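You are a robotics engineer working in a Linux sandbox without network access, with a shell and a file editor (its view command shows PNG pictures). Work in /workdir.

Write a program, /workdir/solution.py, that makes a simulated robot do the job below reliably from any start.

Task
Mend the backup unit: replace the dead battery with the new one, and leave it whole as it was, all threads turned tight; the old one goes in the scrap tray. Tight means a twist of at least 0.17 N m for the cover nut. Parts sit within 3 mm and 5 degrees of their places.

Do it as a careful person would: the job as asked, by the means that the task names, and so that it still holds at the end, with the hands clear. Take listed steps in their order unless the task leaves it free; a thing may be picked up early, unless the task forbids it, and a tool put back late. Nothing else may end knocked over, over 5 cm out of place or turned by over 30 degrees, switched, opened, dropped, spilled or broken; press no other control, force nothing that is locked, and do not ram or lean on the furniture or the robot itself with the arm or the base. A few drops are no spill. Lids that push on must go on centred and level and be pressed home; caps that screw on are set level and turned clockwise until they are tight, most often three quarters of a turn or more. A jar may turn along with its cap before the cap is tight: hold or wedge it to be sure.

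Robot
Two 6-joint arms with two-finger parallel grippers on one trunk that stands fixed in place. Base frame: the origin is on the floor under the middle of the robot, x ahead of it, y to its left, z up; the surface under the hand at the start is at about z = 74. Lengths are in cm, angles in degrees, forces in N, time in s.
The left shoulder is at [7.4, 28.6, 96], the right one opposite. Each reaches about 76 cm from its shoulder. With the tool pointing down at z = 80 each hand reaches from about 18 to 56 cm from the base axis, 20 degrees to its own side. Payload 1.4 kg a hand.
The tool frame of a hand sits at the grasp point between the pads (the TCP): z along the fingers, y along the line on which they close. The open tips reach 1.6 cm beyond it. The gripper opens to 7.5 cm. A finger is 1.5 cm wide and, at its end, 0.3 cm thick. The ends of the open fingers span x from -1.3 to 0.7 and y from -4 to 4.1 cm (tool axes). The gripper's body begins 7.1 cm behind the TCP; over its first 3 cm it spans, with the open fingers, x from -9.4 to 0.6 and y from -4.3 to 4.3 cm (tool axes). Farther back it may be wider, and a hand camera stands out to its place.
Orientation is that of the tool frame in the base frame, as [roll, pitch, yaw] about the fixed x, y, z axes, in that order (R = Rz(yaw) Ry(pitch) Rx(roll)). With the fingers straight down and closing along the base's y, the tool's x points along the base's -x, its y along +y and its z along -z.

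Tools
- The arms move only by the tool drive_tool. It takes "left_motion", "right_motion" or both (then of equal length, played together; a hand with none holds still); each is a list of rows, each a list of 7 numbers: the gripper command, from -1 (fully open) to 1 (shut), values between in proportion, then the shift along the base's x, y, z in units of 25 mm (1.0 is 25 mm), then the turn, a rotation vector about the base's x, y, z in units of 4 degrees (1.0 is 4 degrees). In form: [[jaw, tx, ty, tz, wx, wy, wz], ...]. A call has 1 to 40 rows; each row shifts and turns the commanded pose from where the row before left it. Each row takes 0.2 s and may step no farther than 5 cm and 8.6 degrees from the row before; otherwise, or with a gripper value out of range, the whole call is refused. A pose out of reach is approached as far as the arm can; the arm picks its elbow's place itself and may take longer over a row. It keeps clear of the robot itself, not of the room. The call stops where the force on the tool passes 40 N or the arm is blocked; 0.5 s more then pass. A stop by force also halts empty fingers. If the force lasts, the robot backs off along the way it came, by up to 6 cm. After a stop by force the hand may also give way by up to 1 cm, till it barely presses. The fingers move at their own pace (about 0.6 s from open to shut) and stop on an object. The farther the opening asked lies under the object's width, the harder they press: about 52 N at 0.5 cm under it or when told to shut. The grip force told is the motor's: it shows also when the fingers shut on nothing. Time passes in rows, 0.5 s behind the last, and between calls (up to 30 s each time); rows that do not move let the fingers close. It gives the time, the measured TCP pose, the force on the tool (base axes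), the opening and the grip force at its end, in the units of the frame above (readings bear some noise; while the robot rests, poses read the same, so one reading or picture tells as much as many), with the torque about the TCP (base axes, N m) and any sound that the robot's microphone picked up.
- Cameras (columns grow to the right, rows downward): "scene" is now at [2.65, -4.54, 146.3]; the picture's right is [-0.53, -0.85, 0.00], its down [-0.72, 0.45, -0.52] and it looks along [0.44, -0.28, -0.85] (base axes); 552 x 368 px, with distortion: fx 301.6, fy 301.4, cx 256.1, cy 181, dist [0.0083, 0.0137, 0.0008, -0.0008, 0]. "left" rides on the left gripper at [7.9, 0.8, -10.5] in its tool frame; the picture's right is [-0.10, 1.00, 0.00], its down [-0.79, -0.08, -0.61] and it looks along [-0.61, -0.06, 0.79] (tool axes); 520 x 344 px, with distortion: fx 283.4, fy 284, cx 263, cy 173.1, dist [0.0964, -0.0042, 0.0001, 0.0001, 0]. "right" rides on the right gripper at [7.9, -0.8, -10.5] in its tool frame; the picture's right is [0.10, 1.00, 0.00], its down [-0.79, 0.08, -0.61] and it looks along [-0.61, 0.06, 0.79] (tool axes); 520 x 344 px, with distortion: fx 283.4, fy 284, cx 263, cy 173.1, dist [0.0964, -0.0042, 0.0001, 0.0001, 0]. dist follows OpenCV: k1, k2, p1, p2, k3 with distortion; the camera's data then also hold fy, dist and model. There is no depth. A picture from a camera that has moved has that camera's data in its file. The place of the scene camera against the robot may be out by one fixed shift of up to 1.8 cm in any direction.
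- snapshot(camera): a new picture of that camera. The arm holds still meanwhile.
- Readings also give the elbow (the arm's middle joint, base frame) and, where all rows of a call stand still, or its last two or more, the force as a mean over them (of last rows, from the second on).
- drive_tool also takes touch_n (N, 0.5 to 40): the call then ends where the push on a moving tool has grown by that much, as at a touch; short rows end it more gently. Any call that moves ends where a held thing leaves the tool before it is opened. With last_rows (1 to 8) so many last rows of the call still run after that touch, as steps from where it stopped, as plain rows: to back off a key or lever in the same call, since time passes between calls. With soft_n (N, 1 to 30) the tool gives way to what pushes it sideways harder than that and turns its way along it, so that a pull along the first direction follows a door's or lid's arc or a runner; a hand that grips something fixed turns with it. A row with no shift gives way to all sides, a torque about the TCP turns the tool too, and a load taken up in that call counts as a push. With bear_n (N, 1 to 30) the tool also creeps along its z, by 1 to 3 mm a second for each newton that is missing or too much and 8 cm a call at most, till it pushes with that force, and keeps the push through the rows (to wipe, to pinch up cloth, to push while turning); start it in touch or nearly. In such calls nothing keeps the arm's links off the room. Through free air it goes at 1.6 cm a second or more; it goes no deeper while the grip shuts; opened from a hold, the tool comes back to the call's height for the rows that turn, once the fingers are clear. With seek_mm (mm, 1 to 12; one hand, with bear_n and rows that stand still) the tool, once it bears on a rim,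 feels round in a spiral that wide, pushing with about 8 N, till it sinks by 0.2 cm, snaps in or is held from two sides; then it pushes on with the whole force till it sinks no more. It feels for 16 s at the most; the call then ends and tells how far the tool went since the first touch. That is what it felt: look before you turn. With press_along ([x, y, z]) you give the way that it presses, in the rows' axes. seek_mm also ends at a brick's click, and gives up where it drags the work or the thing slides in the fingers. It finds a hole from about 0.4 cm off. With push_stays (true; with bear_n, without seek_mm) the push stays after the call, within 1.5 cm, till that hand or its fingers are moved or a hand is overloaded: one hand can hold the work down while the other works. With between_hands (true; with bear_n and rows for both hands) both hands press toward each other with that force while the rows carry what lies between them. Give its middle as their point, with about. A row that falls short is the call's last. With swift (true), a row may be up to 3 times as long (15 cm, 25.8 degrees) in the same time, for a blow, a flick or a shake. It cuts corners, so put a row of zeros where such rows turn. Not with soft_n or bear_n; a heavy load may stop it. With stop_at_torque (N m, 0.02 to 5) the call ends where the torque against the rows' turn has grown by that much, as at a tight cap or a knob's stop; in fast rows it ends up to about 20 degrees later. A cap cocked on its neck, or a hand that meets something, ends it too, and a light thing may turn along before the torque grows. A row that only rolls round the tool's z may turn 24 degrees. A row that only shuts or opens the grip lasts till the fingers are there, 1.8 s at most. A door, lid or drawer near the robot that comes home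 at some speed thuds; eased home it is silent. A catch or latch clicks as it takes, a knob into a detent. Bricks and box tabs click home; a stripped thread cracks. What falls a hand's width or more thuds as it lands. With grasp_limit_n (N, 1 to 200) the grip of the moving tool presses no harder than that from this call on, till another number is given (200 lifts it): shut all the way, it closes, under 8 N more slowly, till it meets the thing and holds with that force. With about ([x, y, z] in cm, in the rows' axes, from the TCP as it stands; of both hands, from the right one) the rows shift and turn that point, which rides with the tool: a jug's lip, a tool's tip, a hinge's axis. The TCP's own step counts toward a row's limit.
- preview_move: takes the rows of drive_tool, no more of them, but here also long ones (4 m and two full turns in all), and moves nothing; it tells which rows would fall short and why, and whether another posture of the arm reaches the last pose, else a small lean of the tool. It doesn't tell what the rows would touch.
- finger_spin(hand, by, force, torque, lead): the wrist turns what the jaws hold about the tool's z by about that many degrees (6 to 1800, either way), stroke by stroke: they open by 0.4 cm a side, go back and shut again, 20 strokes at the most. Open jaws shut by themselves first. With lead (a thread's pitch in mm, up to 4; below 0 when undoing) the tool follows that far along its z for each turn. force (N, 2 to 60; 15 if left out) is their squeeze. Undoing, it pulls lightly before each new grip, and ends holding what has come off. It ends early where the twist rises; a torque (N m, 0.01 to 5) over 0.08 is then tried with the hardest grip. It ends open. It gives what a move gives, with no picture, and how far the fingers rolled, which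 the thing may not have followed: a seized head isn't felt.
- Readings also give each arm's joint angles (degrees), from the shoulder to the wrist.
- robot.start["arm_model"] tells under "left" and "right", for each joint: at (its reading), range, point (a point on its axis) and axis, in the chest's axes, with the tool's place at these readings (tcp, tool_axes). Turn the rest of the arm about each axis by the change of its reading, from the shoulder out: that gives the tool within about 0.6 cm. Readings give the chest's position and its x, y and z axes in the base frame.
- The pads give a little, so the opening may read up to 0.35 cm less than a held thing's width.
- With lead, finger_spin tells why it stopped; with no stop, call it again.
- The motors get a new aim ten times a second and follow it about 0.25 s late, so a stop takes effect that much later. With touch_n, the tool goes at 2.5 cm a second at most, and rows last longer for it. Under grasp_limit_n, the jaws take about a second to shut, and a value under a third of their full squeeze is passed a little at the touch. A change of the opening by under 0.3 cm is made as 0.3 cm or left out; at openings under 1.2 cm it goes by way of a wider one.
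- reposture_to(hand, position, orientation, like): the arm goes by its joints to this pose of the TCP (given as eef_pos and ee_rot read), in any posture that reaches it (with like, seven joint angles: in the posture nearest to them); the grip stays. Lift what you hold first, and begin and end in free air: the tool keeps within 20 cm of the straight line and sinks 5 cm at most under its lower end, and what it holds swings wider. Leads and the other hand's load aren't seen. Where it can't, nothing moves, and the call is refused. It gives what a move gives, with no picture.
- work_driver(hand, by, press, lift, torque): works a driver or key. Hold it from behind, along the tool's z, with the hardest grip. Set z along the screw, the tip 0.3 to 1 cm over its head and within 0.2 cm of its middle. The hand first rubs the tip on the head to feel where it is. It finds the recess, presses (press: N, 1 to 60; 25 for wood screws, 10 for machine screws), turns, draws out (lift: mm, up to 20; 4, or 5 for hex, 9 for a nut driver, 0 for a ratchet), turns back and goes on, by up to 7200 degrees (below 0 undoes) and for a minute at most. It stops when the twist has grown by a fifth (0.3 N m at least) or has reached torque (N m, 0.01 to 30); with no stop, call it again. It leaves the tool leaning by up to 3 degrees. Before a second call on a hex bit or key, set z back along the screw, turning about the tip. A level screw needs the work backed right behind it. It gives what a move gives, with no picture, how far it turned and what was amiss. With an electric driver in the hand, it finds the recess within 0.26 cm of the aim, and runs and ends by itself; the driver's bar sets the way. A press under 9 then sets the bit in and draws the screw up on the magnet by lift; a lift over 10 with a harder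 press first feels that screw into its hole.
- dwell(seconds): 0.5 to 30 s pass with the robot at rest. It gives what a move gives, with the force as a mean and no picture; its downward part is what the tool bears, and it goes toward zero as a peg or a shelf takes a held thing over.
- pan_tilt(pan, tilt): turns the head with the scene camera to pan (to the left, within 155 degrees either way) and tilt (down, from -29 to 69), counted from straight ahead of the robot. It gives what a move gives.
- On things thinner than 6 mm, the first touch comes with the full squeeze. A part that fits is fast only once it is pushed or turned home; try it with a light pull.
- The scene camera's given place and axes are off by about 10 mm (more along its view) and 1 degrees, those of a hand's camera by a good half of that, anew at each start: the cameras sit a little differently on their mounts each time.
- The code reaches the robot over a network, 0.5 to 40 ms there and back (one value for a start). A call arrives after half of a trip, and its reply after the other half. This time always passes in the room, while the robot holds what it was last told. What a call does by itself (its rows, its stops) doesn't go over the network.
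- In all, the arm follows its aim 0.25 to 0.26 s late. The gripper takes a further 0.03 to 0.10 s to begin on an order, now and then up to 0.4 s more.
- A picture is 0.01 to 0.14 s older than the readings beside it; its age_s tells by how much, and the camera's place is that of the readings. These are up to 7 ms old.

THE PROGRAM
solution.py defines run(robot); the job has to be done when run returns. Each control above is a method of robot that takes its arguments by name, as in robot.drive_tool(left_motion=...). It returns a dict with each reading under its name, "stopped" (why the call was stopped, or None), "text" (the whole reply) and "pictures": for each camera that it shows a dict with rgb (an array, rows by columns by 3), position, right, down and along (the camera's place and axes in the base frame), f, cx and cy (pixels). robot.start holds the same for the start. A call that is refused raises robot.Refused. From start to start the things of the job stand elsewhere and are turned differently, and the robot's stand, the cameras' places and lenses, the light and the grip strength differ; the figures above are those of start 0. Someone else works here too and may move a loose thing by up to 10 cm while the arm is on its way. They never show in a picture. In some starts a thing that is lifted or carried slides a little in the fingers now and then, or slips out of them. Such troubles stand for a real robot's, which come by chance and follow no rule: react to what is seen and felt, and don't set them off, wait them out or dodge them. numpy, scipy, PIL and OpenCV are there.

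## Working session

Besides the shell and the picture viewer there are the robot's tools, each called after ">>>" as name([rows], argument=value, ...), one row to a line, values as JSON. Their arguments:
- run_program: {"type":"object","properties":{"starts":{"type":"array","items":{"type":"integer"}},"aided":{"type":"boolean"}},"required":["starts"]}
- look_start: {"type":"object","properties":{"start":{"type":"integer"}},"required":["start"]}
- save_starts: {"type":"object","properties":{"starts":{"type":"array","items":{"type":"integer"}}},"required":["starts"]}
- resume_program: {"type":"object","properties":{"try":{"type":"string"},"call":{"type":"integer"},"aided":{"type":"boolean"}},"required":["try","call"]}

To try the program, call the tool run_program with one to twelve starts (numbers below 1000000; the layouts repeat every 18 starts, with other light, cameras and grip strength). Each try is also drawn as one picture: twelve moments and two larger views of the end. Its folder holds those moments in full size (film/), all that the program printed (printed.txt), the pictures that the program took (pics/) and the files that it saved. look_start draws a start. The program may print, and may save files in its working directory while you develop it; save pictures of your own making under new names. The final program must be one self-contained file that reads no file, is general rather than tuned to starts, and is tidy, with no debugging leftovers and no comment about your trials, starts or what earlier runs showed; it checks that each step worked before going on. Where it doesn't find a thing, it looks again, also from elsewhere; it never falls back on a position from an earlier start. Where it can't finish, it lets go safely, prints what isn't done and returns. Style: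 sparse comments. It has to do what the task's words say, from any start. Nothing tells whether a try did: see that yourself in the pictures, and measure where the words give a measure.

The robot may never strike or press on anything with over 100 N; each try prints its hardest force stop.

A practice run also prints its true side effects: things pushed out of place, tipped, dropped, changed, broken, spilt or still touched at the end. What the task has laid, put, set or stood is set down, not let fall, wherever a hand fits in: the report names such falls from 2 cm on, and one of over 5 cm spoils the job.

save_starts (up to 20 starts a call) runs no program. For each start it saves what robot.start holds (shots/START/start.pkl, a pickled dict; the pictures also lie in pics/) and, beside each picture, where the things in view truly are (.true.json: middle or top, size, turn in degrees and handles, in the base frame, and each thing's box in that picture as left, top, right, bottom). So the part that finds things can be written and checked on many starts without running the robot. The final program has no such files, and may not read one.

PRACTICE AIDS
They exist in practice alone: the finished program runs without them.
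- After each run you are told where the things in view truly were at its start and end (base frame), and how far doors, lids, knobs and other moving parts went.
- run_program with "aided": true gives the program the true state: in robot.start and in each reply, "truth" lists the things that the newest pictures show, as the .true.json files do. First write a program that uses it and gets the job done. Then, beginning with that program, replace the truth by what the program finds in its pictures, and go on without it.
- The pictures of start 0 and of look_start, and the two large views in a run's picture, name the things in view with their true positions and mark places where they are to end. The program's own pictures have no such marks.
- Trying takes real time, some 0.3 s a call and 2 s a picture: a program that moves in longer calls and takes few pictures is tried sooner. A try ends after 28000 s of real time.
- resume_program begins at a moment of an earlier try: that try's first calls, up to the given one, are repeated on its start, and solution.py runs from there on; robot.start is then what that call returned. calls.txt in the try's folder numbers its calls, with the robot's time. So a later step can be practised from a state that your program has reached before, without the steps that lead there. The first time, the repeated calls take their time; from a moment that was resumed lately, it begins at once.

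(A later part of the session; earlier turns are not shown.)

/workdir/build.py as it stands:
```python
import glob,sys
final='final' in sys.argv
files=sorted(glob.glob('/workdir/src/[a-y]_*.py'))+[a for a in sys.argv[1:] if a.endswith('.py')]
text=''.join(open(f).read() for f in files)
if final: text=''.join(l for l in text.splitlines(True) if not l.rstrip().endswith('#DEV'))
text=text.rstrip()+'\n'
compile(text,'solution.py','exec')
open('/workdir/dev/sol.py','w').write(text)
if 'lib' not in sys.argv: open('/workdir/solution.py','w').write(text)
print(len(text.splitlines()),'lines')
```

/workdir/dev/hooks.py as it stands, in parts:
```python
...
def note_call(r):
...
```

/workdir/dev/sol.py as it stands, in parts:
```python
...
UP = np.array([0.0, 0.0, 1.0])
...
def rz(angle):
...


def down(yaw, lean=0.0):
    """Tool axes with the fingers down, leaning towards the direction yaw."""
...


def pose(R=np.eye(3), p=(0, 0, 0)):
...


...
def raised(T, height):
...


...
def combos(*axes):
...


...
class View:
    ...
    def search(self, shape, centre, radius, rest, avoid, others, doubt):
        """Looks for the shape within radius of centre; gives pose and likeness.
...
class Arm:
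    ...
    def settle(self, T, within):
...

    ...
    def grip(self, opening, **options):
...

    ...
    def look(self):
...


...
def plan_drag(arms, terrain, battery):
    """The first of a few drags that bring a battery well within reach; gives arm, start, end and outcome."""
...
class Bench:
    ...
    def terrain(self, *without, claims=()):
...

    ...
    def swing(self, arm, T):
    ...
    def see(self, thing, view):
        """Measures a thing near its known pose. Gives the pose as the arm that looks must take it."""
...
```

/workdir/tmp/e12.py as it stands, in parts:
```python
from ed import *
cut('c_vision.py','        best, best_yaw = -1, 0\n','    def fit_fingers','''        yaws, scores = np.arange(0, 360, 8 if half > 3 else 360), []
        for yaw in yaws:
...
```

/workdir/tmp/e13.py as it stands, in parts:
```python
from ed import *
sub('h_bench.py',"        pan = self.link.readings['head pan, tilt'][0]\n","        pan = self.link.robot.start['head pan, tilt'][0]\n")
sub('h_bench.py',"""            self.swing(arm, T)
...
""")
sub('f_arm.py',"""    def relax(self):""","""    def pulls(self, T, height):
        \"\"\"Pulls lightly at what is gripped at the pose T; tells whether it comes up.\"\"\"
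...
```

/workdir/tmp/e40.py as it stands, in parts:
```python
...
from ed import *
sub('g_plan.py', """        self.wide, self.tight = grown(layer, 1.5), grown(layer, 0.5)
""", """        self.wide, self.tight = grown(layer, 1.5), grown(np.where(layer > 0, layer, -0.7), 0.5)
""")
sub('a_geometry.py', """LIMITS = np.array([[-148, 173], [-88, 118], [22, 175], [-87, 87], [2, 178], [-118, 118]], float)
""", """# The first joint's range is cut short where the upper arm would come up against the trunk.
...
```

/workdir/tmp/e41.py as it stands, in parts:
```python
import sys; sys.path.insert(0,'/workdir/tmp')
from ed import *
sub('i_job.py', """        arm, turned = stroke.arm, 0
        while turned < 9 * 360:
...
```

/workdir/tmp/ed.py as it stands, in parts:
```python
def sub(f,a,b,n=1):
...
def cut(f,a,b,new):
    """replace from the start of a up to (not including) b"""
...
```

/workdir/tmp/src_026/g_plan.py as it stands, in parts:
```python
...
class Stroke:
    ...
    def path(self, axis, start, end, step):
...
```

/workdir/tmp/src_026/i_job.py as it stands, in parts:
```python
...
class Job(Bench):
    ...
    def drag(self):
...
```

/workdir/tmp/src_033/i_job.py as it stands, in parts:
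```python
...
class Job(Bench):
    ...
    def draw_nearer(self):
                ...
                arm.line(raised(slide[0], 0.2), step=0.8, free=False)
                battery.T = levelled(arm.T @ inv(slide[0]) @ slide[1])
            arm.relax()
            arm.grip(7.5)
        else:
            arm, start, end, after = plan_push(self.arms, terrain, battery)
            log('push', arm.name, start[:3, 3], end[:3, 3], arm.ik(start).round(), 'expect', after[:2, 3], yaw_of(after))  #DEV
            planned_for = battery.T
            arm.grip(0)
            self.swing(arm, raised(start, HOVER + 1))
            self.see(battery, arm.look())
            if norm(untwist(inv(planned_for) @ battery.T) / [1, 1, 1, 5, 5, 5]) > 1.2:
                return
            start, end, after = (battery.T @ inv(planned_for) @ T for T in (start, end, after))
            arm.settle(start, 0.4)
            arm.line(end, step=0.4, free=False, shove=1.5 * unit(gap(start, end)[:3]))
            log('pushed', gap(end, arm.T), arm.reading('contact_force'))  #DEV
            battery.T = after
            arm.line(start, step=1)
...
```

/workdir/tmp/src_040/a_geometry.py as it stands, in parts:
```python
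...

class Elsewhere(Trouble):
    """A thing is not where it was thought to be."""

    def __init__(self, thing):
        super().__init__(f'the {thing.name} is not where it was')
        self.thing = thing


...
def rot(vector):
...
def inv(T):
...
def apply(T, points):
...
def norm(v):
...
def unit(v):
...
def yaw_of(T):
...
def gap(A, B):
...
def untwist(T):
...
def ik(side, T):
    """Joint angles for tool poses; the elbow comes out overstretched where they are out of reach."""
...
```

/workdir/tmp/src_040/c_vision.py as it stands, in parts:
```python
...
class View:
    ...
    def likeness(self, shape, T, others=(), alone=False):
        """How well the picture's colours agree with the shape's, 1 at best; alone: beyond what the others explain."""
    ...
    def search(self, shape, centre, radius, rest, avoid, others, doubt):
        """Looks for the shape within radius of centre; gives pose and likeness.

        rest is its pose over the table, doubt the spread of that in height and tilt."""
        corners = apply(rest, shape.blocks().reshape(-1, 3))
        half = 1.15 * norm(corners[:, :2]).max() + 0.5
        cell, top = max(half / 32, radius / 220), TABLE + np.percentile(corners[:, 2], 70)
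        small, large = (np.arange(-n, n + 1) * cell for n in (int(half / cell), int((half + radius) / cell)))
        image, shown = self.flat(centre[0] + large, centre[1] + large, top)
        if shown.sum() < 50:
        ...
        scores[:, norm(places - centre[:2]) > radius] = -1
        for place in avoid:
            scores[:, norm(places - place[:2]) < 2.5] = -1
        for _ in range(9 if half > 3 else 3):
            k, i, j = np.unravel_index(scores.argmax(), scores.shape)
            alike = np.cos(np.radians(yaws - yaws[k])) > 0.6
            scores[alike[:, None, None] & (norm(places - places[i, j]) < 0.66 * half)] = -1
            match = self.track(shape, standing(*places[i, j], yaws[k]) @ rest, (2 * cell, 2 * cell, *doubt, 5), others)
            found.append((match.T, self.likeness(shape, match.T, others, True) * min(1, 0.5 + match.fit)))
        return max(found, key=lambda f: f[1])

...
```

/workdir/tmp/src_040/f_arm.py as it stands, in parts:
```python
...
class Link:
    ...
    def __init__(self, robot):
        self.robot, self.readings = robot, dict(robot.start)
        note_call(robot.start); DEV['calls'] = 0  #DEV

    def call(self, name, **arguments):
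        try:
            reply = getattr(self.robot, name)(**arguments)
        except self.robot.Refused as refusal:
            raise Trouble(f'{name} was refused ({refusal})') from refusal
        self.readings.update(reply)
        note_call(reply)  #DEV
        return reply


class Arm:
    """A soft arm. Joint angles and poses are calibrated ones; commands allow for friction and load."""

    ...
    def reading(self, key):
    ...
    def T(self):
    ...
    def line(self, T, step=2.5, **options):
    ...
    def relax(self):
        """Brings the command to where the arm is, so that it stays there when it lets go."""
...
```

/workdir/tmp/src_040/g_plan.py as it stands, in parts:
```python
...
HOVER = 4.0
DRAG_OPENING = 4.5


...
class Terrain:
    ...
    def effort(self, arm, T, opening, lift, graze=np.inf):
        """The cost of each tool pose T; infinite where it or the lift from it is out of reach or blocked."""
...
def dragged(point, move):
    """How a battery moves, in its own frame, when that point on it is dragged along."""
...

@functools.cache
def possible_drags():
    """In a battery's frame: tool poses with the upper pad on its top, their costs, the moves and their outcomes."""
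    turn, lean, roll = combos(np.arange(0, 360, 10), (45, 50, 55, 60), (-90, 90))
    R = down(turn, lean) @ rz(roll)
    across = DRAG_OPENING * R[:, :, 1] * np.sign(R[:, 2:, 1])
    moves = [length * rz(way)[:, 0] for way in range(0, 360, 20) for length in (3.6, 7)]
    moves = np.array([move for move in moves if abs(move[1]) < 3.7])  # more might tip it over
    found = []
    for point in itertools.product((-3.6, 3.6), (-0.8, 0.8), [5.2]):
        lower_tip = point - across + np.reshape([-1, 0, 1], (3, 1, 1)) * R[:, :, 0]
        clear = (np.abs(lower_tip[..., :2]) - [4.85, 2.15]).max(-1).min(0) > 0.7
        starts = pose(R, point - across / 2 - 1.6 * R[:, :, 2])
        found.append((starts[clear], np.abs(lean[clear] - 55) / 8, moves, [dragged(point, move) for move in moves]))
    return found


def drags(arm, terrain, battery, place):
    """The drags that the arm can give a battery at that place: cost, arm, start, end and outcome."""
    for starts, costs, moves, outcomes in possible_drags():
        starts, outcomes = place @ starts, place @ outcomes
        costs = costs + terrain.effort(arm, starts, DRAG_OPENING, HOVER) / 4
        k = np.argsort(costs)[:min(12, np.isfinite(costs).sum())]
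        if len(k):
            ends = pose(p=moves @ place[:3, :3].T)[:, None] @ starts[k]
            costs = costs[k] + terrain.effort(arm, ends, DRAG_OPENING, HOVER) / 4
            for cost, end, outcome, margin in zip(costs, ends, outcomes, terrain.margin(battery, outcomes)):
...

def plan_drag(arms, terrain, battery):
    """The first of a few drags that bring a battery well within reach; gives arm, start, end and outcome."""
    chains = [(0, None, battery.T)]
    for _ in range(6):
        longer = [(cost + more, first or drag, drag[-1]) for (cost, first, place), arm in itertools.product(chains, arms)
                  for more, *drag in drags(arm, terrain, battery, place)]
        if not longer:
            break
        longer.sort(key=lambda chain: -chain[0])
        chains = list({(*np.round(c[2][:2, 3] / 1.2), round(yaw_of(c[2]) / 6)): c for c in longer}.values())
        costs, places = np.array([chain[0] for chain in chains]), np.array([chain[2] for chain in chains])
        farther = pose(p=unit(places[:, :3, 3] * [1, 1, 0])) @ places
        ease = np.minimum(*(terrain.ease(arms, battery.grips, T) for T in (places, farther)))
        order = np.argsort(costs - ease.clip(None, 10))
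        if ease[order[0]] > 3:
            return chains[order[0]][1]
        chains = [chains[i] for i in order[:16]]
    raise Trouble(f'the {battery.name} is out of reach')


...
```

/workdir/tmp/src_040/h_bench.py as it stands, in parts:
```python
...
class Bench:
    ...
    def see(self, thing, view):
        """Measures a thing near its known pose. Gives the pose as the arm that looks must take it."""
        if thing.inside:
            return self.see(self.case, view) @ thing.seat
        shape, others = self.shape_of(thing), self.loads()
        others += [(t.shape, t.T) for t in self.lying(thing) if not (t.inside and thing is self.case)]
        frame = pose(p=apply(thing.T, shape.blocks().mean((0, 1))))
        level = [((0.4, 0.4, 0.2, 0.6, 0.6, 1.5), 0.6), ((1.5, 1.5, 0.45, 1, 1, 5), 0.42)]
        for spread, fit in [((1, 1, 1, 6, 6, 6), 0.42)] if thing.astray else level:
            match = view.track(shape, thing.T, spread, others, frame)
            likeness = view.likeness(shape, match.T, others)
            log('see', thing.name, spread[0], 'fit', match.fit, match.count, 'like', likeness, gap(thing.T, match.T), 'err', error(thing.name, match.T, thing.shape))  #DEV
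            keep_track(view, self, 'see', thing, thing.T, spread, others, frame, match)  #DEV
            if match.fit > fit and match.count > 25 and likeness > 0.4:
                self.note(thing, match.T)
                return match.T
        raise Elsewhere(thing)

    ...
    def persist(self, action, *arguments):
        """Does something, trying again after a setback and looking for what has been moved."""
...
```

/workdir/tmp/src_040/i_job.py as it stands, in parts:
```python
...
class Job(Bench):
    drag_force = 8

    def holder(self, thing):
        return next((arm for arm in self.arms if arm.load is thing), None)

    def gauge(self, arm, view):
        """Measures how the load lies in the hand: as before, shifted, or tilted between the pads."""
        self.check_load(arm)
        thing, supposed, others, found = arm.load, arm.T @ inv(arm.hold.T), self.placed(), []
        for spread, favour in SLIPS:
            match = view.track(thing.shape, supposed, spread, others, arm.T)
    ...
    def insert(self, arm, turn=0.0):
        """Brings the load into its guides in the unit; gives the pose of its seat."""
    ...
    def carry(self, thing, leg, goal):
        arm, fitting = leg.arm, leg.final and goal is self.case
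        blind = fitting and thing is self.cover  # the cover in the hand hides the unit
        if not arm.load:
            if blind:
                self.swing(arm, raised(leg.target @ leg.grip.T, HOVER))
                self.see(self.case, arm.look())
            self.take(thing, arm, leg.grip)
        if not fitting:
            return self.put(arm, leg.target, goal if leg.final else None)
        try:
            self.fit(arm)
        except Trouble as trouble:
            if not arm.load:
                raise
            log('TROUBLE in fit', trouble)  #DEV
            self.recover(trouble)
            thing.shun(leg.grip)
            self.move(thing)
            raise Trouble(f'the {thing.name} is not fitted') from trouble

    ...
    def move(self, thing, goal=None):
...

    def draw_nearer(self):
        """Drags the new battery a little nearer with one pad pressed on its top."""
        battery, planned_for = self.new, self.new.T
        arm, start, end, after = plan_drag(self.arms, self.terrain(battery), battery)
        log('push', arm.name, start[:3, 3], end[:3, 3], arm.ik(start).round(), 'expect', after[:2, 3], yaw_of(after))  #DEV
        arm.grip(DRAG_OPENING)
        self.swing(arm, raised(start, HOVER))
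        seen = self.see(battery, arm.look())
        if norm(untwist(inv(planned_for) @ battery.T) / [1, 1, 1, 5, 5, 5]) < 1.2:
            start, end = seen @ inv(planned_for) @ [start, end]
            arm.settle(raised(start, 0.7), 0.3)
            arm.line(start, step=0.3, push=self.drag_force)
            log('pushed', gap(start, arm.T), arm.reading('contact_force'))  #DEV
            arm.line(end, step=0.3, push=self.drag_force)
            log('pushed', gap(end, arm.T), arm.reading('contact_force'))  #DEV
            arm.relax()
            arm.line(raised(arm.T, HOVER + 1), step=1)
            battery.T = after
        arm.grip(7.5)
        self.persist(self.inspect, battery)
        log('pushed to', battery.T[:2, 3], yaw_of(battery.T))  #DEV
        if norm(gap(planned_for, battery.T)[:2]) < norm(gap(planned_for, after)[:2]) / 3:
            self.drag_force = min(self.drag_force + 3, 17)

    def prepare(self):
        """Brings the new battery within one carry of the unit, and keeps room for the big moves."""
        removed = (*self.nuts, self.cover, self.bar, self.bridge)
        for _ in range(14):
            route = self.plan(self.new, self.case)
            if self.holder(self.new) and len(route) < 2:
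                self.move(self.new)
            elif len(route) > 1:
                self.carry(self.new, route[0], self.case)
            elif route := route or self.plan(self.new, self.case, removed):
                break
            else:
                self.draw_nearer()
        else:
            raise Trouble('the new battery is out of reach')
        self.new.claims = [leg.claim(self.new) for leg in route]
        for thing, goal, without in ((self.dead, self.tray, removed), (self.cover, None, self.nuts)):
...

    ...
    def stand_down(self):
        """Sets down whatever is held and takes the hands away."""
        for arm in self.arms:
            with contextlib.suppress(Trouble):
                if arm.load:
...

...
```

```bash
cd /workdir && cat > tmp/e42.py <<'E'
import sys; sys.path.insert(0,'/workdir/tmp')
from ed import *
cut('g_plan.py', "@functools.cache\ndef possible_drags", "def plan_drag", '''@functools.cache
def possible_drags():
    """In a battery's frame: tool poses with the shut fingers on its top, their costs, the moves and their outcomes."""
    turn, lean, roll = combos(np.arange(0, 360, 15), (45, 52, 58, 63), (-110, -90, 90, 110))
    R = down(turn, lean) @ rz(roll)
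    moves = [length * rz(way)[:, 0] for way in range(0, 360, 20) for length in (3.6, 7)]
    moves = np.array([move for move in moves if abs(move[1]) < 3.7])  # more might tip it over
    return [(pose(R, point - 1.6 * R[:, :, 2] + 0.25 * UP), np.abs(lean - 52) / 10, moves,
             [dragged(point, move) for move in moves]) for point in itertools.product((-3.7, 3.7), (-1, 0.1), [5.2])]


def drags(arm, terrain, battery, place):
    """The drags that the arm can give a battery at that place: cost, arm, start, end and outcome."""
    for starts, costs, moves, outcomes in possible_drags():
        starts, outcomes = place @ starts, place @ outcomes
        costs = costs + terrain.effort(arm, starts, 0, HOVER) / 4
        k = np.argsort(costs)[:min(12, np.isfinite(costs).sum())]
        if len(k):
            ends = pose(p=moves @ place[:3, :3].T)[:, None] @ starts[k]
            costs = costs[k] + terrain.effort(arm, ends, 0, HOVER) / 4
            for cost, end, outcome, margin in zip(costs, ends, outcomes, terrain.margin(battery, outcomes)):
                if cost.min() < np.inf and margin > 0.7:
                    yield 1 + cost.min(), arm, starts[k[cost.argmin()]], end[cost.argmin()], outcome


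''')
sub('g_plan.py', "DRAG_OPENING = 4.5\n", "")
sub('i_job.py', """        arm.grip(DRAG_OPENING)
        self.swing(arm, raised(start, HOVER))
        seen = self.see(battery, arm.look())
""", """        arm.grip(7.5)
        self.swing(arm, raised(start, HOVER + 2))
        seen = self.see(battery, arm.look())
""")
sub('i_job.py', """            arm.settle(raised(start, 0.7), 0.3)
""", """            arm.grip(0, grasp_limit_n=20)
            arm.settle(raised(start, 0.7), 0.3)
""")
sub('i_job.py', "with one pad pressed on its top", "with the fingertips pressed on its top")
E
python tmp/e42.py && cat > tmp/x_prep.py <<'E'


_steps = Job.steps
Job.steps = lambda self: _steps(self)[:2]
E
python build.py tmp/x_prep.py && cd tmp && python h7.py 17:0 14:0 3:0 7:0 2>&1 | cut -c1-200
```

```text
2038 lines
== 17:0 True
    drag right [ 28.  67.  62.  -0. 102. -80.] [68. -6.] [-3.6 -0.5] -> [69.  -7.9] 163 true [70.2 -8.2] 159 t0
    r x3.0 yaw180 lean60 ->(50,-7,-75) c19.7 ; l x0.0 yaw-0 lean30 ->(50,19,-72) c19.7
== 14:0 True
    drag right [ 27.  74.  49.   6. 101. -82.] [71. -5.] [-3.5  0.7] -> [70.6 -1.4] -111 true [71.7 -1.2] -103 t1
    drag right [ 27.  70.  57.   2.  98. -84.] [70. -5.] [-3.6  0.2] -> [69.  -1.3] -122 true [70.3 -0.7] -117 t0
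    drag right [16. 66. 65. -1. 76. 79.] [67. -4.] [-2.6 -2.5] -> [67.8 -3.1] -118 true [68.7 -2.8] -117 t0
    r x3.0 yaw180 lean55 ->(56,-1,165) c19.4 ; l x0.0 yaw180 lean30 ->(53,19,-112) c19.4
== 3:0 True
    drag right [ 25.  65.  66.  -2. 105. -78.] [ 68. -10.] [-3.5 -1. ] -> [ 68.6 -13.9] -65 true [ 69.6 -13.6] -71 t1
    drag right [ 26.  60.  76.  -6. 107. -76.] [ 66. -10.] [-3.5  0.7] -> [ 66.4 -12.3] -58 true [ 67.6 -12.2] -64 t1
    drag right [ 9. 60. 76. -3. 65. 68.] [ 64. -10.] [ 0.8 -7. ] -> [ 69.4 -17.6] -35 true [ 69.4 -16.3] -39 t0
    r x-3.0 yaw-0 lean60 ->(52,-2,0) c19.0 ; l x0.0 yaw-0 lean30 ->(50,17,-73) c19.0
== 7:0 True
    l x-3.0 yaw-0 lean60 ->(51,46,-15) c17.5 ; l x0.0 yaw-0 lean20 ->(47,10,-73) c17.5
```

```bash
cd /workdir && cat > tmp/e43.py <<'E'
import sys; sys.path.insert(0,'/workdir/tmp')
from ed import *
sub('i_job.py', """        arm.grip(7.5)
        self.swing(arm, raised(start, HOVER + 2))
""", """        arm.grip(0)
        self.swing(arm, raised(start, HOVER))
""")
sub('i_job.py', """            arm.grip(0, grasp_limit_n=20)
""", "")
E
python tmp/e43.py && python build.py tmp/x_prep.py
```

```text
2037 lines
```

>>> resume_program(try="036_start71", call=46, aided=true)

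```text
start 71: the program ran to its end; ended at 217 s after 61 calls; force stops 0; side effects: none; picture: runs/047_start71/film.png
truly, at the start (base frame, cm): backup unit case middle [52.5, 19.7, 78.9], turned -72.0 degrees; new battery middle [71.9, -8.2, 76.8], turned 147.0 degrees; backup unit cover middle [52.5, 19.7, 81.5], turned -72.0 degrees; cover nut middle [47.3, 25.6, 83.6], turned -72.0 degrees; cover nut middle [51.7, 11.9, 83.6], turned -72.0 degrees; scrap tray top [53.6, -26.1, 74.4], turned -88.0 degrees; scrap tray middle [53.6, -26.1, 75.7], turned -88.0 degrees
truly, at the end (base frame, cm): backup unit case middle [52.5, 19.7, 78.9], turned -72.0 degrees; new battery middle [54.1, 43.1, 76.8], turned 118.0 degrees; backup unit cover middle [52.5, 19.7, 81.5], turned -72.0 degrees; cover nut middle [47.3, 25.6, 83.6], turned -72.0 degrees; cover nut middle [51.7, 11.9, 83.6], turned -72.0 degrees; scrap tray top [53.6, -26.1, 74.4], turned -88.0 degrees; screen cloth middle [63.2, 65.2, 74.3], its own corners [[53.7, 54.5, 74.3], [73.4, 55.6, 74.3], [72.3, 75.4, 74.3], [52.6, 74.3, 74.3]], 100% lying open; screwdriver middle [88.2, 61.8, 75.1], turned -180.0 degrees
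The battery is replaced and the unit is closed.
```

>>> resume_program(try="036_start68", call=46, aided=true)

```text
start 68: the program ran to its end; ended at 347 s after 135 calls; force stops 2, the hardest at 40 N; side effects: none; picture: runs/048_start68/film.png
truly, at the start (base frame, cm): backup unit case middle [55.3, 17.8, 78.9], turned -112.0 degrees; new battery middle [73.0, -1.5, 76.8], turned -92.0 degrees; backup unit cover middle [55.3, 17.8, 81.5], turned -112.0 degrees; cover nut middle [55.1, 25.6, 83.6], turned -112.0 degrees; cover nut middle [49.7, 12.3, 83.6], turned -112.0 degrees; scrap tray top [63.1, -17.1, 74.4], turned -88.0 degrees
truly, at the end (base frame, cm): backup unit case middle [55.3, 17.8, 78.9], turned -112.0 degrees; new battery middle [69.6, -1.3, 76.1], turned -91.0 degrees; backup unit cover middle [55.3, 17.8, 81.5], turned -112.0 degrees; cover nut middle [55.1, 25.6, 83.6], turned -112.0 degrees; cover nut middle [49.7, 12.3, 83.6], turned -112.0 degrees; scrap tray top [63.1, -17.1, 74.4], turned -88.0 degrees
Stopped: the right arm is held up. Not done: bring the new battery within reach.
```

```bash
cd /workdir && python tmp/sm.py 047_ 048_
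```

```text
## 047_start71
 s 46 89 restored /workdir/runs/036_start71/ck_01.pkl
 s1 46 89 route new battery NONE
 s1 46 89 route new battery NONE
 s1 46 89 push right [67.72 -6.71 80.44] [64.21 -5.93 80.44] [ 27. 68. 62. -1. 101. -81.] expect [68.78 -7.25] 152.99
 s1 51 98 pushed [-0.35 0.03 -0.31 -0.23 1.08 0.38] [-6.7 -2. 9.2]
 s1 52 102 pushed [-3.12 -1.57 -5.18 -3.6 9.97 -0.14] [3.6 1.3 1.3]
 s1 57 109 see new battery 0.40 fit 0.21 287 like 0.56 [ 1.06 -0.51 0.35 -0.04 -0. -0.22] err [-1.96 0.45 0.35 4.77]
 s1 57 109 see new battery 1.50 fit 0.82 275 like 0.82 [ 3.49 -0.99 -0.26 -0.25 -0.02 -4.91] err [ 0.48 -0.02 -0.26 0.09]
 s1 57 109 pushed to [72.28 -8.24] 148.09
 s1 57 109 route new battery NONE
 s1 57 109 route new battery NONE
 s1 57 109 push right [67.86 -6.65 80.44] [64.33 -5.91 80.44] [ 27. 68. 62. -1. 101. -81.] expect [68.92 -7.18] 153.62
 s1 62 119 STOPPED stopped in row 7 (right hand): the arm was blocked (hand on something outside); the commanded pose is now the measured one
 s1 62 119 pushed [-0.05 0.08 0.26 -0.52 -0.23 0.08] [-0.8 0.3 0. ]
 s1 63 123 pushed [-3.3 -1.67 -5.42 -3.54 10.24 -0. ] [-5.4 -2.8 8. ]
 s1 68 132 see new battery 0.40 fit 0.77 266 like 0.81 [ 2.06 -1.09 -0. 0.18 0.24 -3.1 ] err [ 0.2 0.03 -0. 1.52]
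 s1 68 132 pushed to [70.99 -8.27] 150.52
 s1 72 146 TROUBLE the new battery is out of reach
 s1 72 146 route new battery NONE
 s1 72 146 route new battery NONE
 s1 72 146 push right [67.34 -5.91 80.44] [63.8 -6.56 80.44] [ 27. 67. 64. -2. 99. -82.] expect [68.36 -8.13] 165.58
 s1 81 165 STOPPED stopped in row 6 (right hand): the arm was blocked (hand on something outside); the commanded pose is now the measured one
 s1 81 165 pushed [ 0.19 -0.22 0.32 -0.64 -1.48 -1.41] [-0.2 0.2 -0.3]
 s1 82 170 pushed [-2.83 -1.1 -5.36 -2.99 9.77 1.17] [5.6 0.3 4.8]
 s1 87 178 see new battery 0.40 fit 0.23 284 like 0.68 [ 1.07 -0.57 0.5 -0.03 0.2 -0.84] err [-1.26 -0.39 0.5 14.75]
 s1 87 178 see new battery 1.50 fit 0.78 276 like 0.82 [ 2.76 -0.1 -0.2 -0.29 0.12 -15.59] err [ 0.43 0.08 -0.2 -0.01]
 s1 87 178 pushed to [71.12 -8.23] 149.99
## 048_start68
 s 46 85 restored /workdir/runs/036_start68/ck_01.pkl
 s1 46 85 route new battery NONE
 s1 46 85 route new battery NONE
 s1 46 85 push right [71.24 -5.04 80.44] [67.7 -4.37 80.44] [ 27. 75. 47. 7. 100. -82.] expect [71.16 -0.92] -110.45
 s1 53 96 pushed [-0.35 -0.12 -0.4 -0.3 1.13 -0.12] [-0.6 -0.3 8.9]
 s1 54 100 pushed [-2.33 -1.95 -5.2 -3. 7.9 -0.78] [12.6 6.8 -3.2]
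 s1 59 108 see new battery 0.40 fit 0.32 413 like 0.55 [ 0.75 -0.52 0.46 -0.33 0.16 2.12] err [ -1.09 0.08 0.46 -16.33]
 s1 59 108 see new battery 1.50 fit 0.81 409 like 0.76 [ 2.13 -0.11 0.13 -0.1 1.33 18.94] err [0.35 0.48 0.13 0.49]
 s1 59 108 pushed to [73.29 -1.03] -91.51
 s1 59 108 route new battery NONE
 s1 59 108 route new battery NONE
 s1 59 108 push right [70.97 -5. 80.44] [67.44 -4.28 80.44] [ 28. 74. 48. 7. 101. -81.] expect [70.95 -0.88] -111.24
 s1 67 120 STOPPED stopped in row 8 (right hand): the arm was blocked (hand on something outside); the commanded pose is now the measured one
 s1 67 120 pushed [ 0.28 0.09 0.61 0.09 -1.57 -0.56] [ 1.4 1.2 -0.5]
 s1 68 125 pushed [-1.94 -1.56 -5.38 -2.59 7.95 -0.48] [9. 2.9 2.2]
 s1 73 133 see new battery 0.40 fit 0.35 379 like 0.54 [ 0.94 -0.82 0.47 -0.43 0.23 2.68] err [ -1.1 -0.17 0.47 -16.56]
 s1 73 133 see new battery 1.50 fit 0.85 370 like 0.71 [ 2.41 -0.32 0.14 -0.02 1.68 18.73] err [ 0.44 0.31 0.14 -0.5 ]
 s1 73 133 pushed to [73.37 -1.2 ] -92.50
 s1 73 133 route new battery NONE
 s1 73 133 route new battery NONE
 s1 73 133 push right [70.97 -5.13 80.44] [67.46 -4.35 80.44] [ 28. 75. 47. 7. 102. -80.] expect [71.03 -1. ] -112.24
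 s1 81 146 STOPPED stopped in row 6 (right hand): the arm was blocked (hand on something outside); the commanded pose is now the measured one
 s1 81 146 pushed [ 0.18 -0.12 0.07 0.17 -1.22 -0.46] [-10.3 -5.7 1.1]
 s1 82 150 STOPPED stopped in row 17 (right hand): the force on the tool passed its limit at 40 N (the readings are from after the stop); the commanded pose is now the measur
 s1 82 150 pushed [-0.91 -1.46 -4.68 -2.73 7.6 -0.55] [ 6.8 3.5 -1.7]
 s1 87 158 see new battery 0.40 fit 0.27 408 like 0.46 [ 0.97 -0.24 0.35 -0.33 0.02 -1.08] err [ -1.11 0.28 0.35 -20.32]
 s1 87 158 see new battery 1.50 fit 0.84 385 like 0.75 [ 2.44 -0.19 0.07 0.03 1.75 19.72] err [0.45 0.32 0.06 0.49]
 s1 87 158 pushed to [73.47 -1.19] -92.51
 s1 87 158 route new battery NONE
 s1 87 158 route new battery NONE
 s1 87 158 push right [71.07 -5.12 80.44] [67.56 -4.34 80.44] [ 28. 75. 46. 8. 102. -80.] expect [71.13 -1. ] -112.25
 s1 93 169 STOPPED stopped in row 8 (right hand): the arm was blocked (hand on something outside); the commanded pose is now the measured one
 s1 93 169 pushed [ 0.69 0.05 1.01 0.6 -2.15 -0.89] [-9.7 -5.3 2.9]
 s1 94 175 pushed [-2.67 -1.25 -5.75 -4.09 9.55 0.02] [-7.6 -1.6 18.1]
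 s1 99 183 see new battery 0.40 fit 0.19 415 like 0.25 [-0.02 -0.07 0.02 -0.16 -0.02 0.14] err [ 1.41 0.24 0.72 -21.11]
 s1 99 183 see new battery 1.50 fit 0.27 416 like 0.48 [-0.21 1.87 -1.01 -1.76 0.83 9.94] err [ 1.25 2.27 -0.32 -11.3 ]
 s1 99 183 TROUBLE the new battery is not where it was
 s1 100 188 STOPPED stopped in row 19 (right hand): the arm was blocked (forearm on something outside); the commanded pose is now the measured one
 s1 103 191 spot new battery 0.53 (([73.23, -1.12, 71.79]), (90.0)) err [ 3.51 0.18 -1.51 -179.5 ]
 s1 105 197 see new battery 0.40 fit 0.27 268 like 0.34 [-0.74 0.68 0.48 -0.13 -0.02 0.48] err [ 2.79 0.86 1.18 -179.02]
 s1 105 197 see new battery 1.50 fit 0.51 243 like 0.62 [-4.33 -0.52 0.8 -1.17 -0.2 -1.7 ] err [ -0.8 -0.29 1.5 178.81]
 s1 105 197 pushed to [68.9 -1.64] 87.81
 s1 105 197 route new battery NONE
 s1 105 197 route new battery NONE
 s1 105 197 push right [67.73 -6.19 80.44] [64.17 -6.68 80.44] [12. 70. 55. 7. 66. 70.] expect [66.52 -2.39] 68.87
 s1 108 202 see new battery 0.40 fit 0.49 177 like 0.60 [ 1.2 0.49 -0.52 -0.2 -0.65 1.5 ] err [ 0.37 0.15 0.18 -179.69]
 s1 108 202 see new battery 1.50 fit 0.51 173 like 0.62 [ 1.27 0.75 -0.59 -0.02 -0.69 1.67] err [ 0.44 0.4 0.11 -179.52]
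 s1 111 207 see new battery 0.40 fit 0.46 285 like 0.64 [-0.32 -0.25 -0.04 -0.45 -0.21 -0.08] err [ 0.14 0.17 0.66 -179.6 ]
 s1 111 207 see new battery 1.50 fit 0.45 285 like 0.64 [-0.35 -0.28 -0.02 -0.69 -0.36 -0.4 ] err [ 0.1 0.16 0.68 -179.92]
 s1 111 207 pushed to [69.81 -1.17] 89.08
 s1 111 207 route new battery NONE
 s1 111 207 route new battery NONE
 s1 111 207 push right [68.43 -5.18 80.44] [64.89 -4.5 80.44] [ 29. 67. 63. -1. 101. -81.] expect [67.55 -0.75] 68.94
 s1 114 212 see new battery 0.40 fit 0.44 201 like 0.51 [ 0.07 0.08 0.22 -0.18 0.22 0.07] err [ 0.2 0.21 0.92 -179.85]
 s1 114 212 see new battery 1.50 fit 0.45 201 like 0.51 [ 0.06 0.06 0.24 -0.31 0.23 -0. ] err [ 0.19 0.2 0.94 -179.92]
 s1 116 217 STOPPED stopped in row 8 (right hand): the arm was blocked (hand on something outside); the commanded pose is now the measured one
 s1 116 217 pushed [-0.79 -0.59 -1.07 -0.63 1.26 -0.41] [-2.5 -1.2 0.5]
 s1 117 221 STOPPED stopped in row 17 (right hand): the arm was blocked (hand on something outside); the commanded pose is now the measured one
 s1 117 221 pushed [-1.39 -1.46 -4.89 -2.21 6.47 -0.33] [-0.4 -0.5 0.5]
 s1 122 229 see new battery 0.40 fit 0.18 276 like 0.55 [ 0.09 -1. 0. -0.06 -0.01 0.59] err [ -1.96 -0.45 0.7 160.53]
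 s1 122 229 see new battery 1.50 fit 0.22 262 like 0.59 [ 1.27 -0.62 0.85 -0.18 0.09 10.37] err [ -0.77 -0.06 1.55 170.31]
 s1 122 229 TROUBLE the new battery is not where it was
 s1 123 234 STOPPED stopped in row 21 (right hand): the arm was blocked (forearm on something outside); the commanded pose is now the measured one
 s1 126 236 spot new battery 0.56 (([72.03, -1.12, 73.02]), (90.0)) err [ 2.41 0.19 -0.28 -179.5 ]
 s1 128 242 see new battery 0.40 fit 0.39 281 like 0.34 [ 0.27 0.65 0.58 -0. -0.16 0.18] err [ 2.69 0.83 1.28 -179.32]
 s1 128 242 see new battery 1.50 fit 0.53 252 like 0.62 [-3.26 -0.56 0.81 -1.2 -0.33 -1.71] err [ -0.84 -0.32 1.51 178.8 ]
 s1 128 242 pushed to [68.77 -1.68] 87.80
 s1 128 242 route new battery NONE
 s1 128 242 route new battery NONE
 s1 128 242 push right [68.39 -5.69 80.44] [64.88 -4.93 80.44] [ 28. 67. 63. -1. 102. -80.] expect [66.54 -0.82] 68.33
 s1 131 247 see new battery 0.40 fit 0.47 185 like 0.62 [ 0.9 -0.12 0.15 0.18 -0.08 1.99] err [ 0.06 -0.51 0.85 -179.21]
 s1 131 247 see new battery 1.50 fit 0.45 183 like 0.61 [ 0.87 -0.09 0.19 0.63 -0.18 2.48] err [ 0.04 -0.5 0.89 -178.72]
 s1 135 253 STOPPED stopped in row 7 (right hand): the arm was blocked (hand on something outside); the commanded pose is now the measured one
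 s1 135 253 pushed [-0.29 -0.19 -1.08 -0.23 0.33 -0.7 ] [-6.4 -4.9 2.1]
 s1 136 258 STOPPED stopped in row 20 (right hand): the force on the tool passed its limit at 40 N (the readings are from after the stop); the commanded pose is now the measu
 s1 136 258 pushed [-2.41 -0.91 -4.81 -3.78 8.61 -0.04] [-0.9 0. 0.4]
 s1 141 265 see new battery 0.40 fit 0.16 274 like 0.54 [ 0.85 -1.03 0.1 0.02 -0.01 -0.46] err [ -2.2 -0.55 0.8 158.87]
 s1 141 265 see new battery 1.50 fit 0.25 260 like 0.59 [ 2.36 -0.54 0.84 -0.26 0.27 11.15] err [ -0.68 -0.05 1.54 170.48]
 s1 141 265 TROUBLE the new battery is not where it was
 s1 142 270 SHORT [-2.25 -2.68 5.51 -0.58 -8.67 -4.64]
 s1 146 274 spot new battery 0.57 (([70.69, -1.14, 74.35]), (89.0)) err [ 1.09 0.16 1.05 -179.63]
 s1 148 280 see new battery 0.40 fit 0.36 286 like 0.48 [-0.14 -0.04 -0.06 -0.38 0.21 0.49] err [ 0.97 0.14 0.64 -179.13]
 s1 148 280 see new battery 1.50 fit 0.45 284 like 0.63 [-1.38 -0.39 0.37 -1.28 0.76 -2.95] err [ -0.25 -0.18 1.07 177.43]
 s1 148 280 pushed to [69.31 -1.54] 86.43
 s1 148 280 route new battery NONE
 s1 148 280 route new battery NONE
 s1 148 280 push right [67.74 -5.47 80.44] [64.24 -4.63 80.44] [ 29. 66. 65. -1. 104. -79.] expect [67.06 -1. ] 66.28
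 s1 151 285 see new battery 0.40 fit 0.45 192 like 0.61 [ 0.36 -0.18 0.05 0.12 -0.04 2.84] err [ 0.07 -0.42 0.75 -179.73]
 s1 151 285 see new battery 1.50 fit 0.46 192 like 0.62 [ 0.34 -0.16 0.06 0.4 -0.04 3.35] err [ 0.05 -0.42 0.76 -179.22]
 s1 153 289 STOPPED stopped in row 8 (right hand): the arm was blocked (hand on something outside); the commanded pose is now the measured one
 s1 153 289 pushed [-0.46 -0.05 -0.92 -0.02 -0.02 0.24] [-3.2 -1.3 1. ]
 s1 154 294 STOPPED stopped in row 17 (right hand): the arm was blocked (hand on something outside); the commanded pose is now the measured one
 s1 154 294 pushed [-1.13 -1.29 -4.63 -2.52 6.04 0.11] [ 0.1 -0.3 -0.5]
 s1 159 302 see new battery 0.40 fit 0.18 277 like 0.50 [ 0.2 -0.86 0.11 -0.04 0.03 0.91] err [ -2.33 -0.57 0.81 158.2 ]
 s1 159 302 see new battery 1.50 fit 0.17 274 like 0.61 [ 2.08 0.07 -0.4 -0.14 0.14 10.49] err [ -0.44 0.37 0.3 167.77]
 s1 159 302 TROUBLE the new battery is not where it was
 s1 160 307 SHORT [-1.9 -2.68 5.16 -0.29 -7.52 -3.4 ]
 s1 164 310 spot new battery 0.51 (([73.16, -1.09, 71.85]), (90.0)) err [ 3.54 0.21 -1.45 -179.42]
 s1 166 316 see new battery 0.40 fit 0.23 289 like 0.46 [-0.62 -0.68 -0.27 -0.1 0.09 1.1 ] err [ 2.95 -0.46 0.43 -178.31]
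 s1 166 316 see new battery 1.50 fit 0.43 288 like 0.59 [-2.11 0.63 -1.19 -0.38 -0.12 -0.55] err [ 1.46 0.86 -0.49 -179.96]
 s1 166 316 pushed to [71.06 -0.46] 89.04
 s1 166 316 route new battery NONE
 s1 166 316 route new battery NONE
 s1 166 316 push right [69.67 -4.46 80.44] [66.12 -5.03 80.44] [ 29. 71. 54. 3. 101. -81.] expect [68.7 -1.25] 70.10
 s1 169 321 see new battery 0.40 fit 0.29 249 like 0.54 [-0.89 -0.52 -0.41 -0.13 -0.38 0.01] err [ 0.55 0.33 0.29 -179.95]
 s1 169 321 see new battery 1.50 fit 0.34 239 like 0.63 [-1.51 -1.46 0.41 0.44 -0.06 0.62] err [ -0.06 -0.64 1.11 -179.33]
 s1 169 321 TROUBLE the new battery is not where it was
 s1 170 327 STOPPED stopped in row 23 (right hand): the arm was blocked; the commanded pose is now the measured one
 s1 173 329 spot new battery 0.53 (([73.04, -1.1 , 71.97]), (89.0)) err [ 3.42 0.2 -1.33 -179.53]
 s1 173 329 route new battery NONE
 s1 173 329 route new battery NONE
 s1 173 329 push right [71.69 -5.11 80.44] [68.15 -4.45 80.44] [ 27. 76. 44. 8. 100. -82.] expect [70.77 -0.68] 69.33
 s1 175 333 STOPPED stopped in row 3 (right hand): the arm was blocked; the commanded pose is now the measured one
 s1 176 334 STOPPED stopped in row 3 (right hand): the arm was blocked; the commanded pose is now the measured one
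 s1 178 339 see new battery 0.40 fit 0.14 187 like 0.23 [-0.44 -0. -0.06 0.01 -0.03 -0.02] err [ 3. 0.2 0.64 -179.54]
 s1 178 339 see new battery 1.50 fit 0.32 170 like 0.63 [-2.85 -0.5 -0.13 0.21 -0.07 -0.04] err [ 0.59 -0.31 0.57 -179.57]
 s1 178 339 TROUBLE the new battery is not where it was
 s1 179 344 STOPPED stopped in row 22 (right hand): the arm was blocked; the commanded pose is now the measured one
 s1 180 346 STOPPED stopped in row 4 (right hand): the arm was blocked; the commanded pose is now the measured one
 s1 181 347 STOPPED stopped in row 4 (right hand): the arm was blocked; the commanded pose is now the measured one
```

```bash
cd /workdir && cp tmp/src_040/*.py src/ && python build.py lib && cd tmp && python mv.py 3 0.85 41:105:52 41:105:54 41:105:53 41:105:12 41:105:17 41:105:18 && cd .. && grep -n "see new battery" runs/041_start105/log.txt | head -3 | cut -c1-60; sed -n 70,84p runs/041_start105/log.txt | cut -c1-150; python - <<'E'
import glob,re,numpy as np,collections
R=collections.defaultdict(list)
for f in glob.glob('/workdir/runs/0[34][0-9]*/log.txt'):
    if '048_' in f or '047_' in f: continue
    for l in open(f):
        m=re.search(r' see (\D+) (\S+) fit (\S+) (\d+) like (\S+) \[(.*?)\] err \[(.*?)\]',l)
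        if m:
            e=[float(x) for x in m.group(7).split()]
            R[m.group(1).replace('left ','').replace('right ','')].append((float(m.group(3)),int(m.group(4)),float(m.group(5)),np.hypot(e[0],e[1]),abs((e[3]+90)%180-90),f[14:26]))
for k,v in R.items():
    a=np.array([x[:5] for x in v]); ok=(a[:,3]<1.6)&((a[:,4]<4)|('nut' in k))
    print(k,len(a),'like pct',np.percentile(a[ok,2],[0,1,5,50]).round(2),'fit pct',np.percentile(a[ok,0],[0,1,5,50]).round(2))
    print('   wrong:',[(x[0],x[2]) for x,o in zip(v,ok) if not o and x[0]>.35][:14])
    print('   lowlike:',[(x[0],x[1],x[2]) for x,o in zip(v,ok) if o and x[2]<.45][:12])
E
```

```text
2040 lines
69:47 95 see new battery 0.40 fit 0.80 418 like 0.80 [ 0.08 
74:50 102 see new battery 0.40 fit 0.26 160 like 0.69 [0.42 
75:50 102 see new battery 1.50 fit 0.12 170 like 0.66 [ 0.36
47 95 === STEP 1 bring the new battery within reach cpu 16
47 95 route new battery l x0.0 yaw-0 lean48 ->(36,46,90) c11.8 ; l x0.0 yaw-0 lean10 ->(44,18,-97) c11.8
49 102 travel left 0 1 [ 14.  71.  38.  27.  68. -21.] miss [-0.03  0.42 -0.09 -0.63  0.13 -0.18]
50 102 snap 16 left
50 102 see new battery 0.40 fit 0.26 160 like 0.69 [0.42 0.51 0.52 0.19 0.09 1.07] err [ 0.89 -0.4   0.52  1.13]
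50 102 see new battery 1.50 fit 0.12 170 like 0.66 [ 0.36  0.99 -0.04  0.11 -0.06  3.56] err [ 0.83  0.08 -0.04  3.62]
50 102 TROUBLE the new battery is not where it was
51 107 travel left 1 0 [-55.  -5.  92.  75.  90.   0.] miss [ 0.14  0.17 -0.08  0.12  0.19 -0.08]
53 108 snap 17 scene
53 108 spot new battery 0.76 (array([69.72,  9.36, 73.7 ]), np.float64(-44.0)) err [ 0.33 -0.34 -0.3  -0.17]
53 108 route new battery l x0.0 yaw-0 lean48 ->(36,46,90) c11.6 ; l x0.0 yaw-0 lean10 ->(44,18,-97) c11.6
55 118 travel left 0 1 [ 14.  70.  41.  26.  68. -21.] miss [ 0.16  0.13  0.15 -0.64  0.08 -0.08]
56 118 snap 18 left
56 118 see new battery 0.40 fit 0.69 171 like 0.65 [ 0.34 -0.59  0.36 -0.08 -0.14  0.39] err [ 0.66 -0.93  0.36  0.22]
61 124 reach new battery [ 0.18 -0.05  0.06 -0.49 -1.02 -0.16]
scrap tray 35 like pct [0.48 0.48 0.49 0.63] fit pct [0.47 0.48 0.53 0.67]
   wrong: [(0.37, 0.43)]
   lowlike: []
new battery 177 like pct [0.27 0.54 0.66 0.8 ] fit pct [0.12 0.28 0.62 0.84]
   wrong: [(0.41, 0.46), (0.36, 0.41)]
   lowlike: [(0.75, 349, 0.27)]
backup unit 646 like pct [0.46 0.55 0.66 0.75] fit pct [0.53 0.55 0.58 0.76]
   wrong: []
   lowlike: []
nut 108 like pct [0.49 0.52 0.71 0.89] fit pct [0.79 0.79 0.85 0.93]
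   wrong: []
   lowlike: []
cover 54 like pct [0.69 0.7  0.72 0.76] fit pct [0.86 0.86 0.89 0.94]
   wrong: []
   lowlike: []
clamp bar 74 like pct [0.74 0.74 0.74 0.83] fit pct [0.49 0.49 0.51 0.6 ]
   wrong: []
   lowlike: []
contact bridge 66 like pct [0.36 0.37 0.37 0.72] fit pct [0.44 0.46 0.55 0.87]
   wrong: []
   lowlike: [(0.9, 102, 0.4), (0.91, 106, 0.36), (0.91, 107, 0.37), (0.91, 107, 0.37), (0.92, 106, 0.37), (0.9, 104, 0.38), (0.9, 105, 0.38), (0.9, 107, 0.37), (0.89, 108, 0.37), (0.89, 110, 0.37), (0.89, 109, 0.37), (0.9, 106, 0.37)]
dead battery 56 like pct [0.39 0.4  0.58 0.72] fit pct [0.61 0.62 0.7  0.84]
   wrong: []
   lowlike: [(0.72, 184, 0.39), (0.74, 184, 0.4)]
```

View /workdir/tmp/a.png

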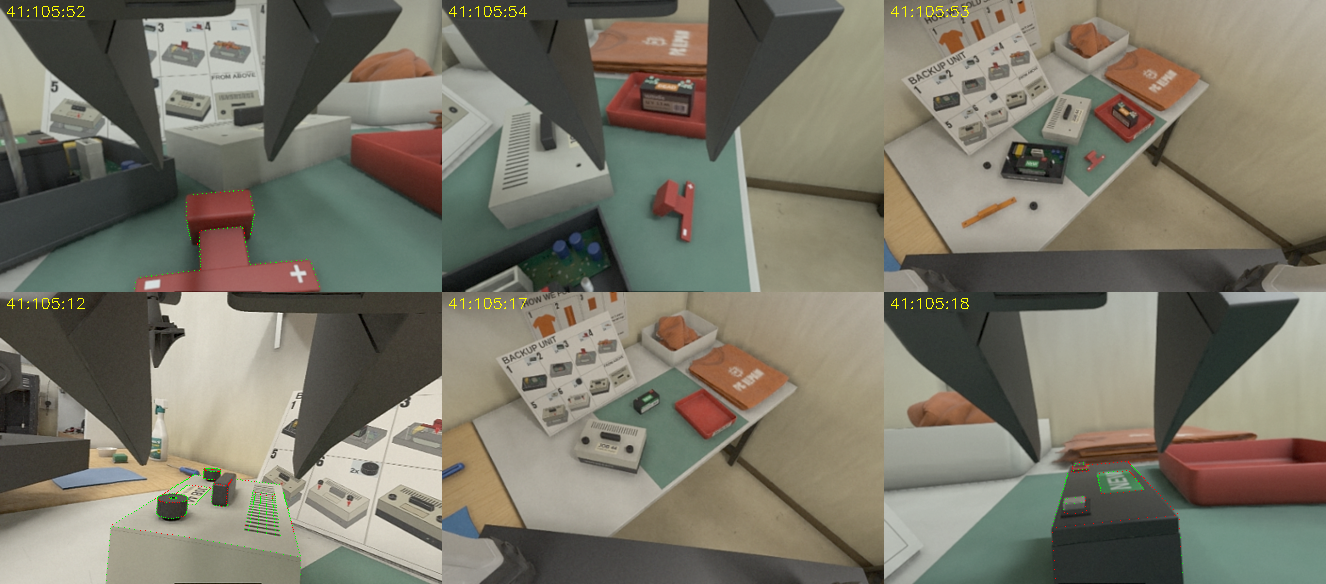

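```bash
cd /workdir && cat > tmp/e44.py <<'E'
import sys; sys.path.insert(0,'/workdir/tmp')
from ed import *
sub('h_bench.py', "match.count > 25 and likeness > 0.4:", "match.count > 25 and likeness > (0.2 if match.fit > 0.65 else 0.4):")
sub('c_vision.py', """            found.append((match.T, self.likeness(shape, match.T, others, True) * min(1, 0.5 + match.fit)))
""", """            score = self.likeness(shape, match.T, others, True) * min(1, 0.5 + match.fit)
            found.append((match.T, score + max(match.fit - 0.7, 0) * (match.count > 60)))
""")
sub('c_vision.py', "gives pose and likeness.", "gives its pose and a score.")
sub('i_job.py', """    drag_force = 8

""", "")
cut('i_job.py', "    def draw_nearer(self):", "    def prepare(self):", '''    def drag(self, arm, seen, start, end):
        """Drags the new battery by a pad pressed on its top, in stretches too short for the pad to slip off."""
        battery, pad = self.new, [0, DRAG_OPENING / 2 * np.sign(start[2, 1]), 1.6]
        push = 8 + 6 * (unit(gap(start, end)[:3]) @ seen[:3, 0]) ** 2  # across, a harder push might tip it over
        arm.settle(raised(start, 0.7), 0.3)
        arm.line(start, step=0.3, push=push)
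        log('pushed', push, gap(start, arm.T), arm.reading('contact_force'))  #DEV
        for _ in range(8):
            rest = gap(arm.T, end)[:3] * [1, 1, 0]
            at, way = apply(inv(seen) @ arm.T, pad)[:2], (unit(rest) @ seen[:3, :3])[:2]
            stretch = min(norm(rest), *(([4.85, 2.15] - at * np.sign(way)) / np.abs(way).clip(0.01) - 0.3))
            if stretch < 0.45:
                break
            arm.line(pose(p=(stretch - norm(rest)) * unit(rest)) @ end, step=0.3, push=push)
            log('pushed', at, way, stretch, gap(end, arm.T), arm.reading('contact_force'))  #DEV
            battery.T = battery.T @ dragged(at, 0.7 * stretch * np.r_[way, 0])
            try:
                seen = self.see(battery, arm.look())
            except Elsewhere:
                break
        arm.relax()
        if arm.T[2, 3] < start[2, 3] - 0.9:  # a fingertip that leans on the mat catches in it
            tip = pose(p=apply(arm.T, np.multiply(pad, [1, -1, 1])))
            arm.line(tip @ pose(rot(20 * unit(np.cross(UP, arm.T[:3, 2])))) @ inv(tip) @ arm.T, step=1, free=False)
        arm.line(raised(arm.T, HOVER + 1), step=1)

    def draw_nearer(self):
        battery, planned_for = self.new, self.new.T
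        arm, start, end, after = plan_drag(self.arms, self.terrain(battery), battery)
        log('push', arm.name, start[:3, 3], end[:3, 3], arm.ik(start).round(), 'expect', after[:2, 3], yaw_of(after))  #DEV
        arm.grip(DRAG_OPENING)
        self.swing(arm, raised(start, HOVER))
        seen = self.see(battery, arm.look())
        if norm(untwist(inv(planned_for) @ battery.T) / [1, 1, 1, 5, 5, 5]) < 1.2:
            self.drag(arm, seen, *seen @ inv(planned_for) @ [start, end])
        arm.grip(7.5)
        self.persist(self.inspect, battery)
        log('pushed to', battery.T[:2, 3], yaw_of(battery.T))  #DEV

''')
sub('a_geometry.py', '''class Elsewhere(Trouble):''', '''class Stuck(Exception):
    """An arm keeps running into something; it is not safe to go on."""


class Elsewhere(Trouble):''')
sub('f_arm.py', """        self.robot, self.readings = robot, dict(robot.start)
""", """        self.robot, self.readings, self.knocks = robot, dict(robot.start), 0
""")
sub('f_arm.py', """        note_call(reply)  #DEV
""", """        note_call(reply)  #DEV
        knocked = 'passed its limit' in (reply.get('stopped') or '')
        self.knocks = self.knocks + 1 if knocked else max(self.knocks - 0.1, 0)
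        if knocked and self.knocks > 6:
            raise Stuck('an arm keeps meeting something')
""")
sub('i_job.py', "            with contextlib.suppress(Trouble):", "            with contextlib.suppress(Trouble, Stuck):", 2)
sub('i_job.py', "        except Trouble as trouble:\n            job.stand_down()", "        except (Trouble, Stuck) as trouble:\n            job.stand_down()")
E
python tmp/e44.py && python build.py tmp/x_prep.py
```

```text
2066 lines
```

>>> resume_program(try="036_start71", call=46, aided=true)

```text
start 71: the program ran to its end; ended at 238 s after 96 calls; force stops 0; side effects: none; picture: runs/049_start71/film.png
truly, at the start (base frame, cm): backup unit case middle [52.5, 19.7, 78.9], turned -72.0 degrees; new battery middle [71.9, -8.2, 76.8], turned 147.0 degrees; backup unit cover middle [52.5, 19.7, 81.5], turned -72.0 degrees; cover nut middle [47.3, 25.6, 83.6], turned -72.0 degrees; cover nut middle [51.7, 11.9, 83.6], turned -72.0 degrees; scrap tray top [53.6, -26.1, 74.4], turned -88.0 degrees; scrap tray middle [53.6, -26.1, 75.7], turned -88.0 degrees
truly, at the end (base frame, cm): backup unit case middle [52.5, 19.7, 78.9], turned -72.0 degrees; new battery middle [48.1, -10.1, 76.8], turned -90.0 degrees; backup unit cover middle [52.5, 19.7, 81.5], turned -72.0 degrees; cover nut middle [47.3, 25.6, 83.6], turned -72.0 degrees; cover nut middle [51.7, 11.9, 83.6], turned -72.0 degrees; scrap tray top [53.6, -26.1, 74.4], turned -88.0 degrees; scrap tray middle [53.6, -26.1, 75.7], turned -88.0 degrees; folded orange t-shirt middle [60.7, -52.7, 76.9], turned -89.0 degrees; folded orange t-shirt middle [62.5, -53.4, 74.9], turned -91.0 degrees
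The battery is replaced and the unit is closed.
```

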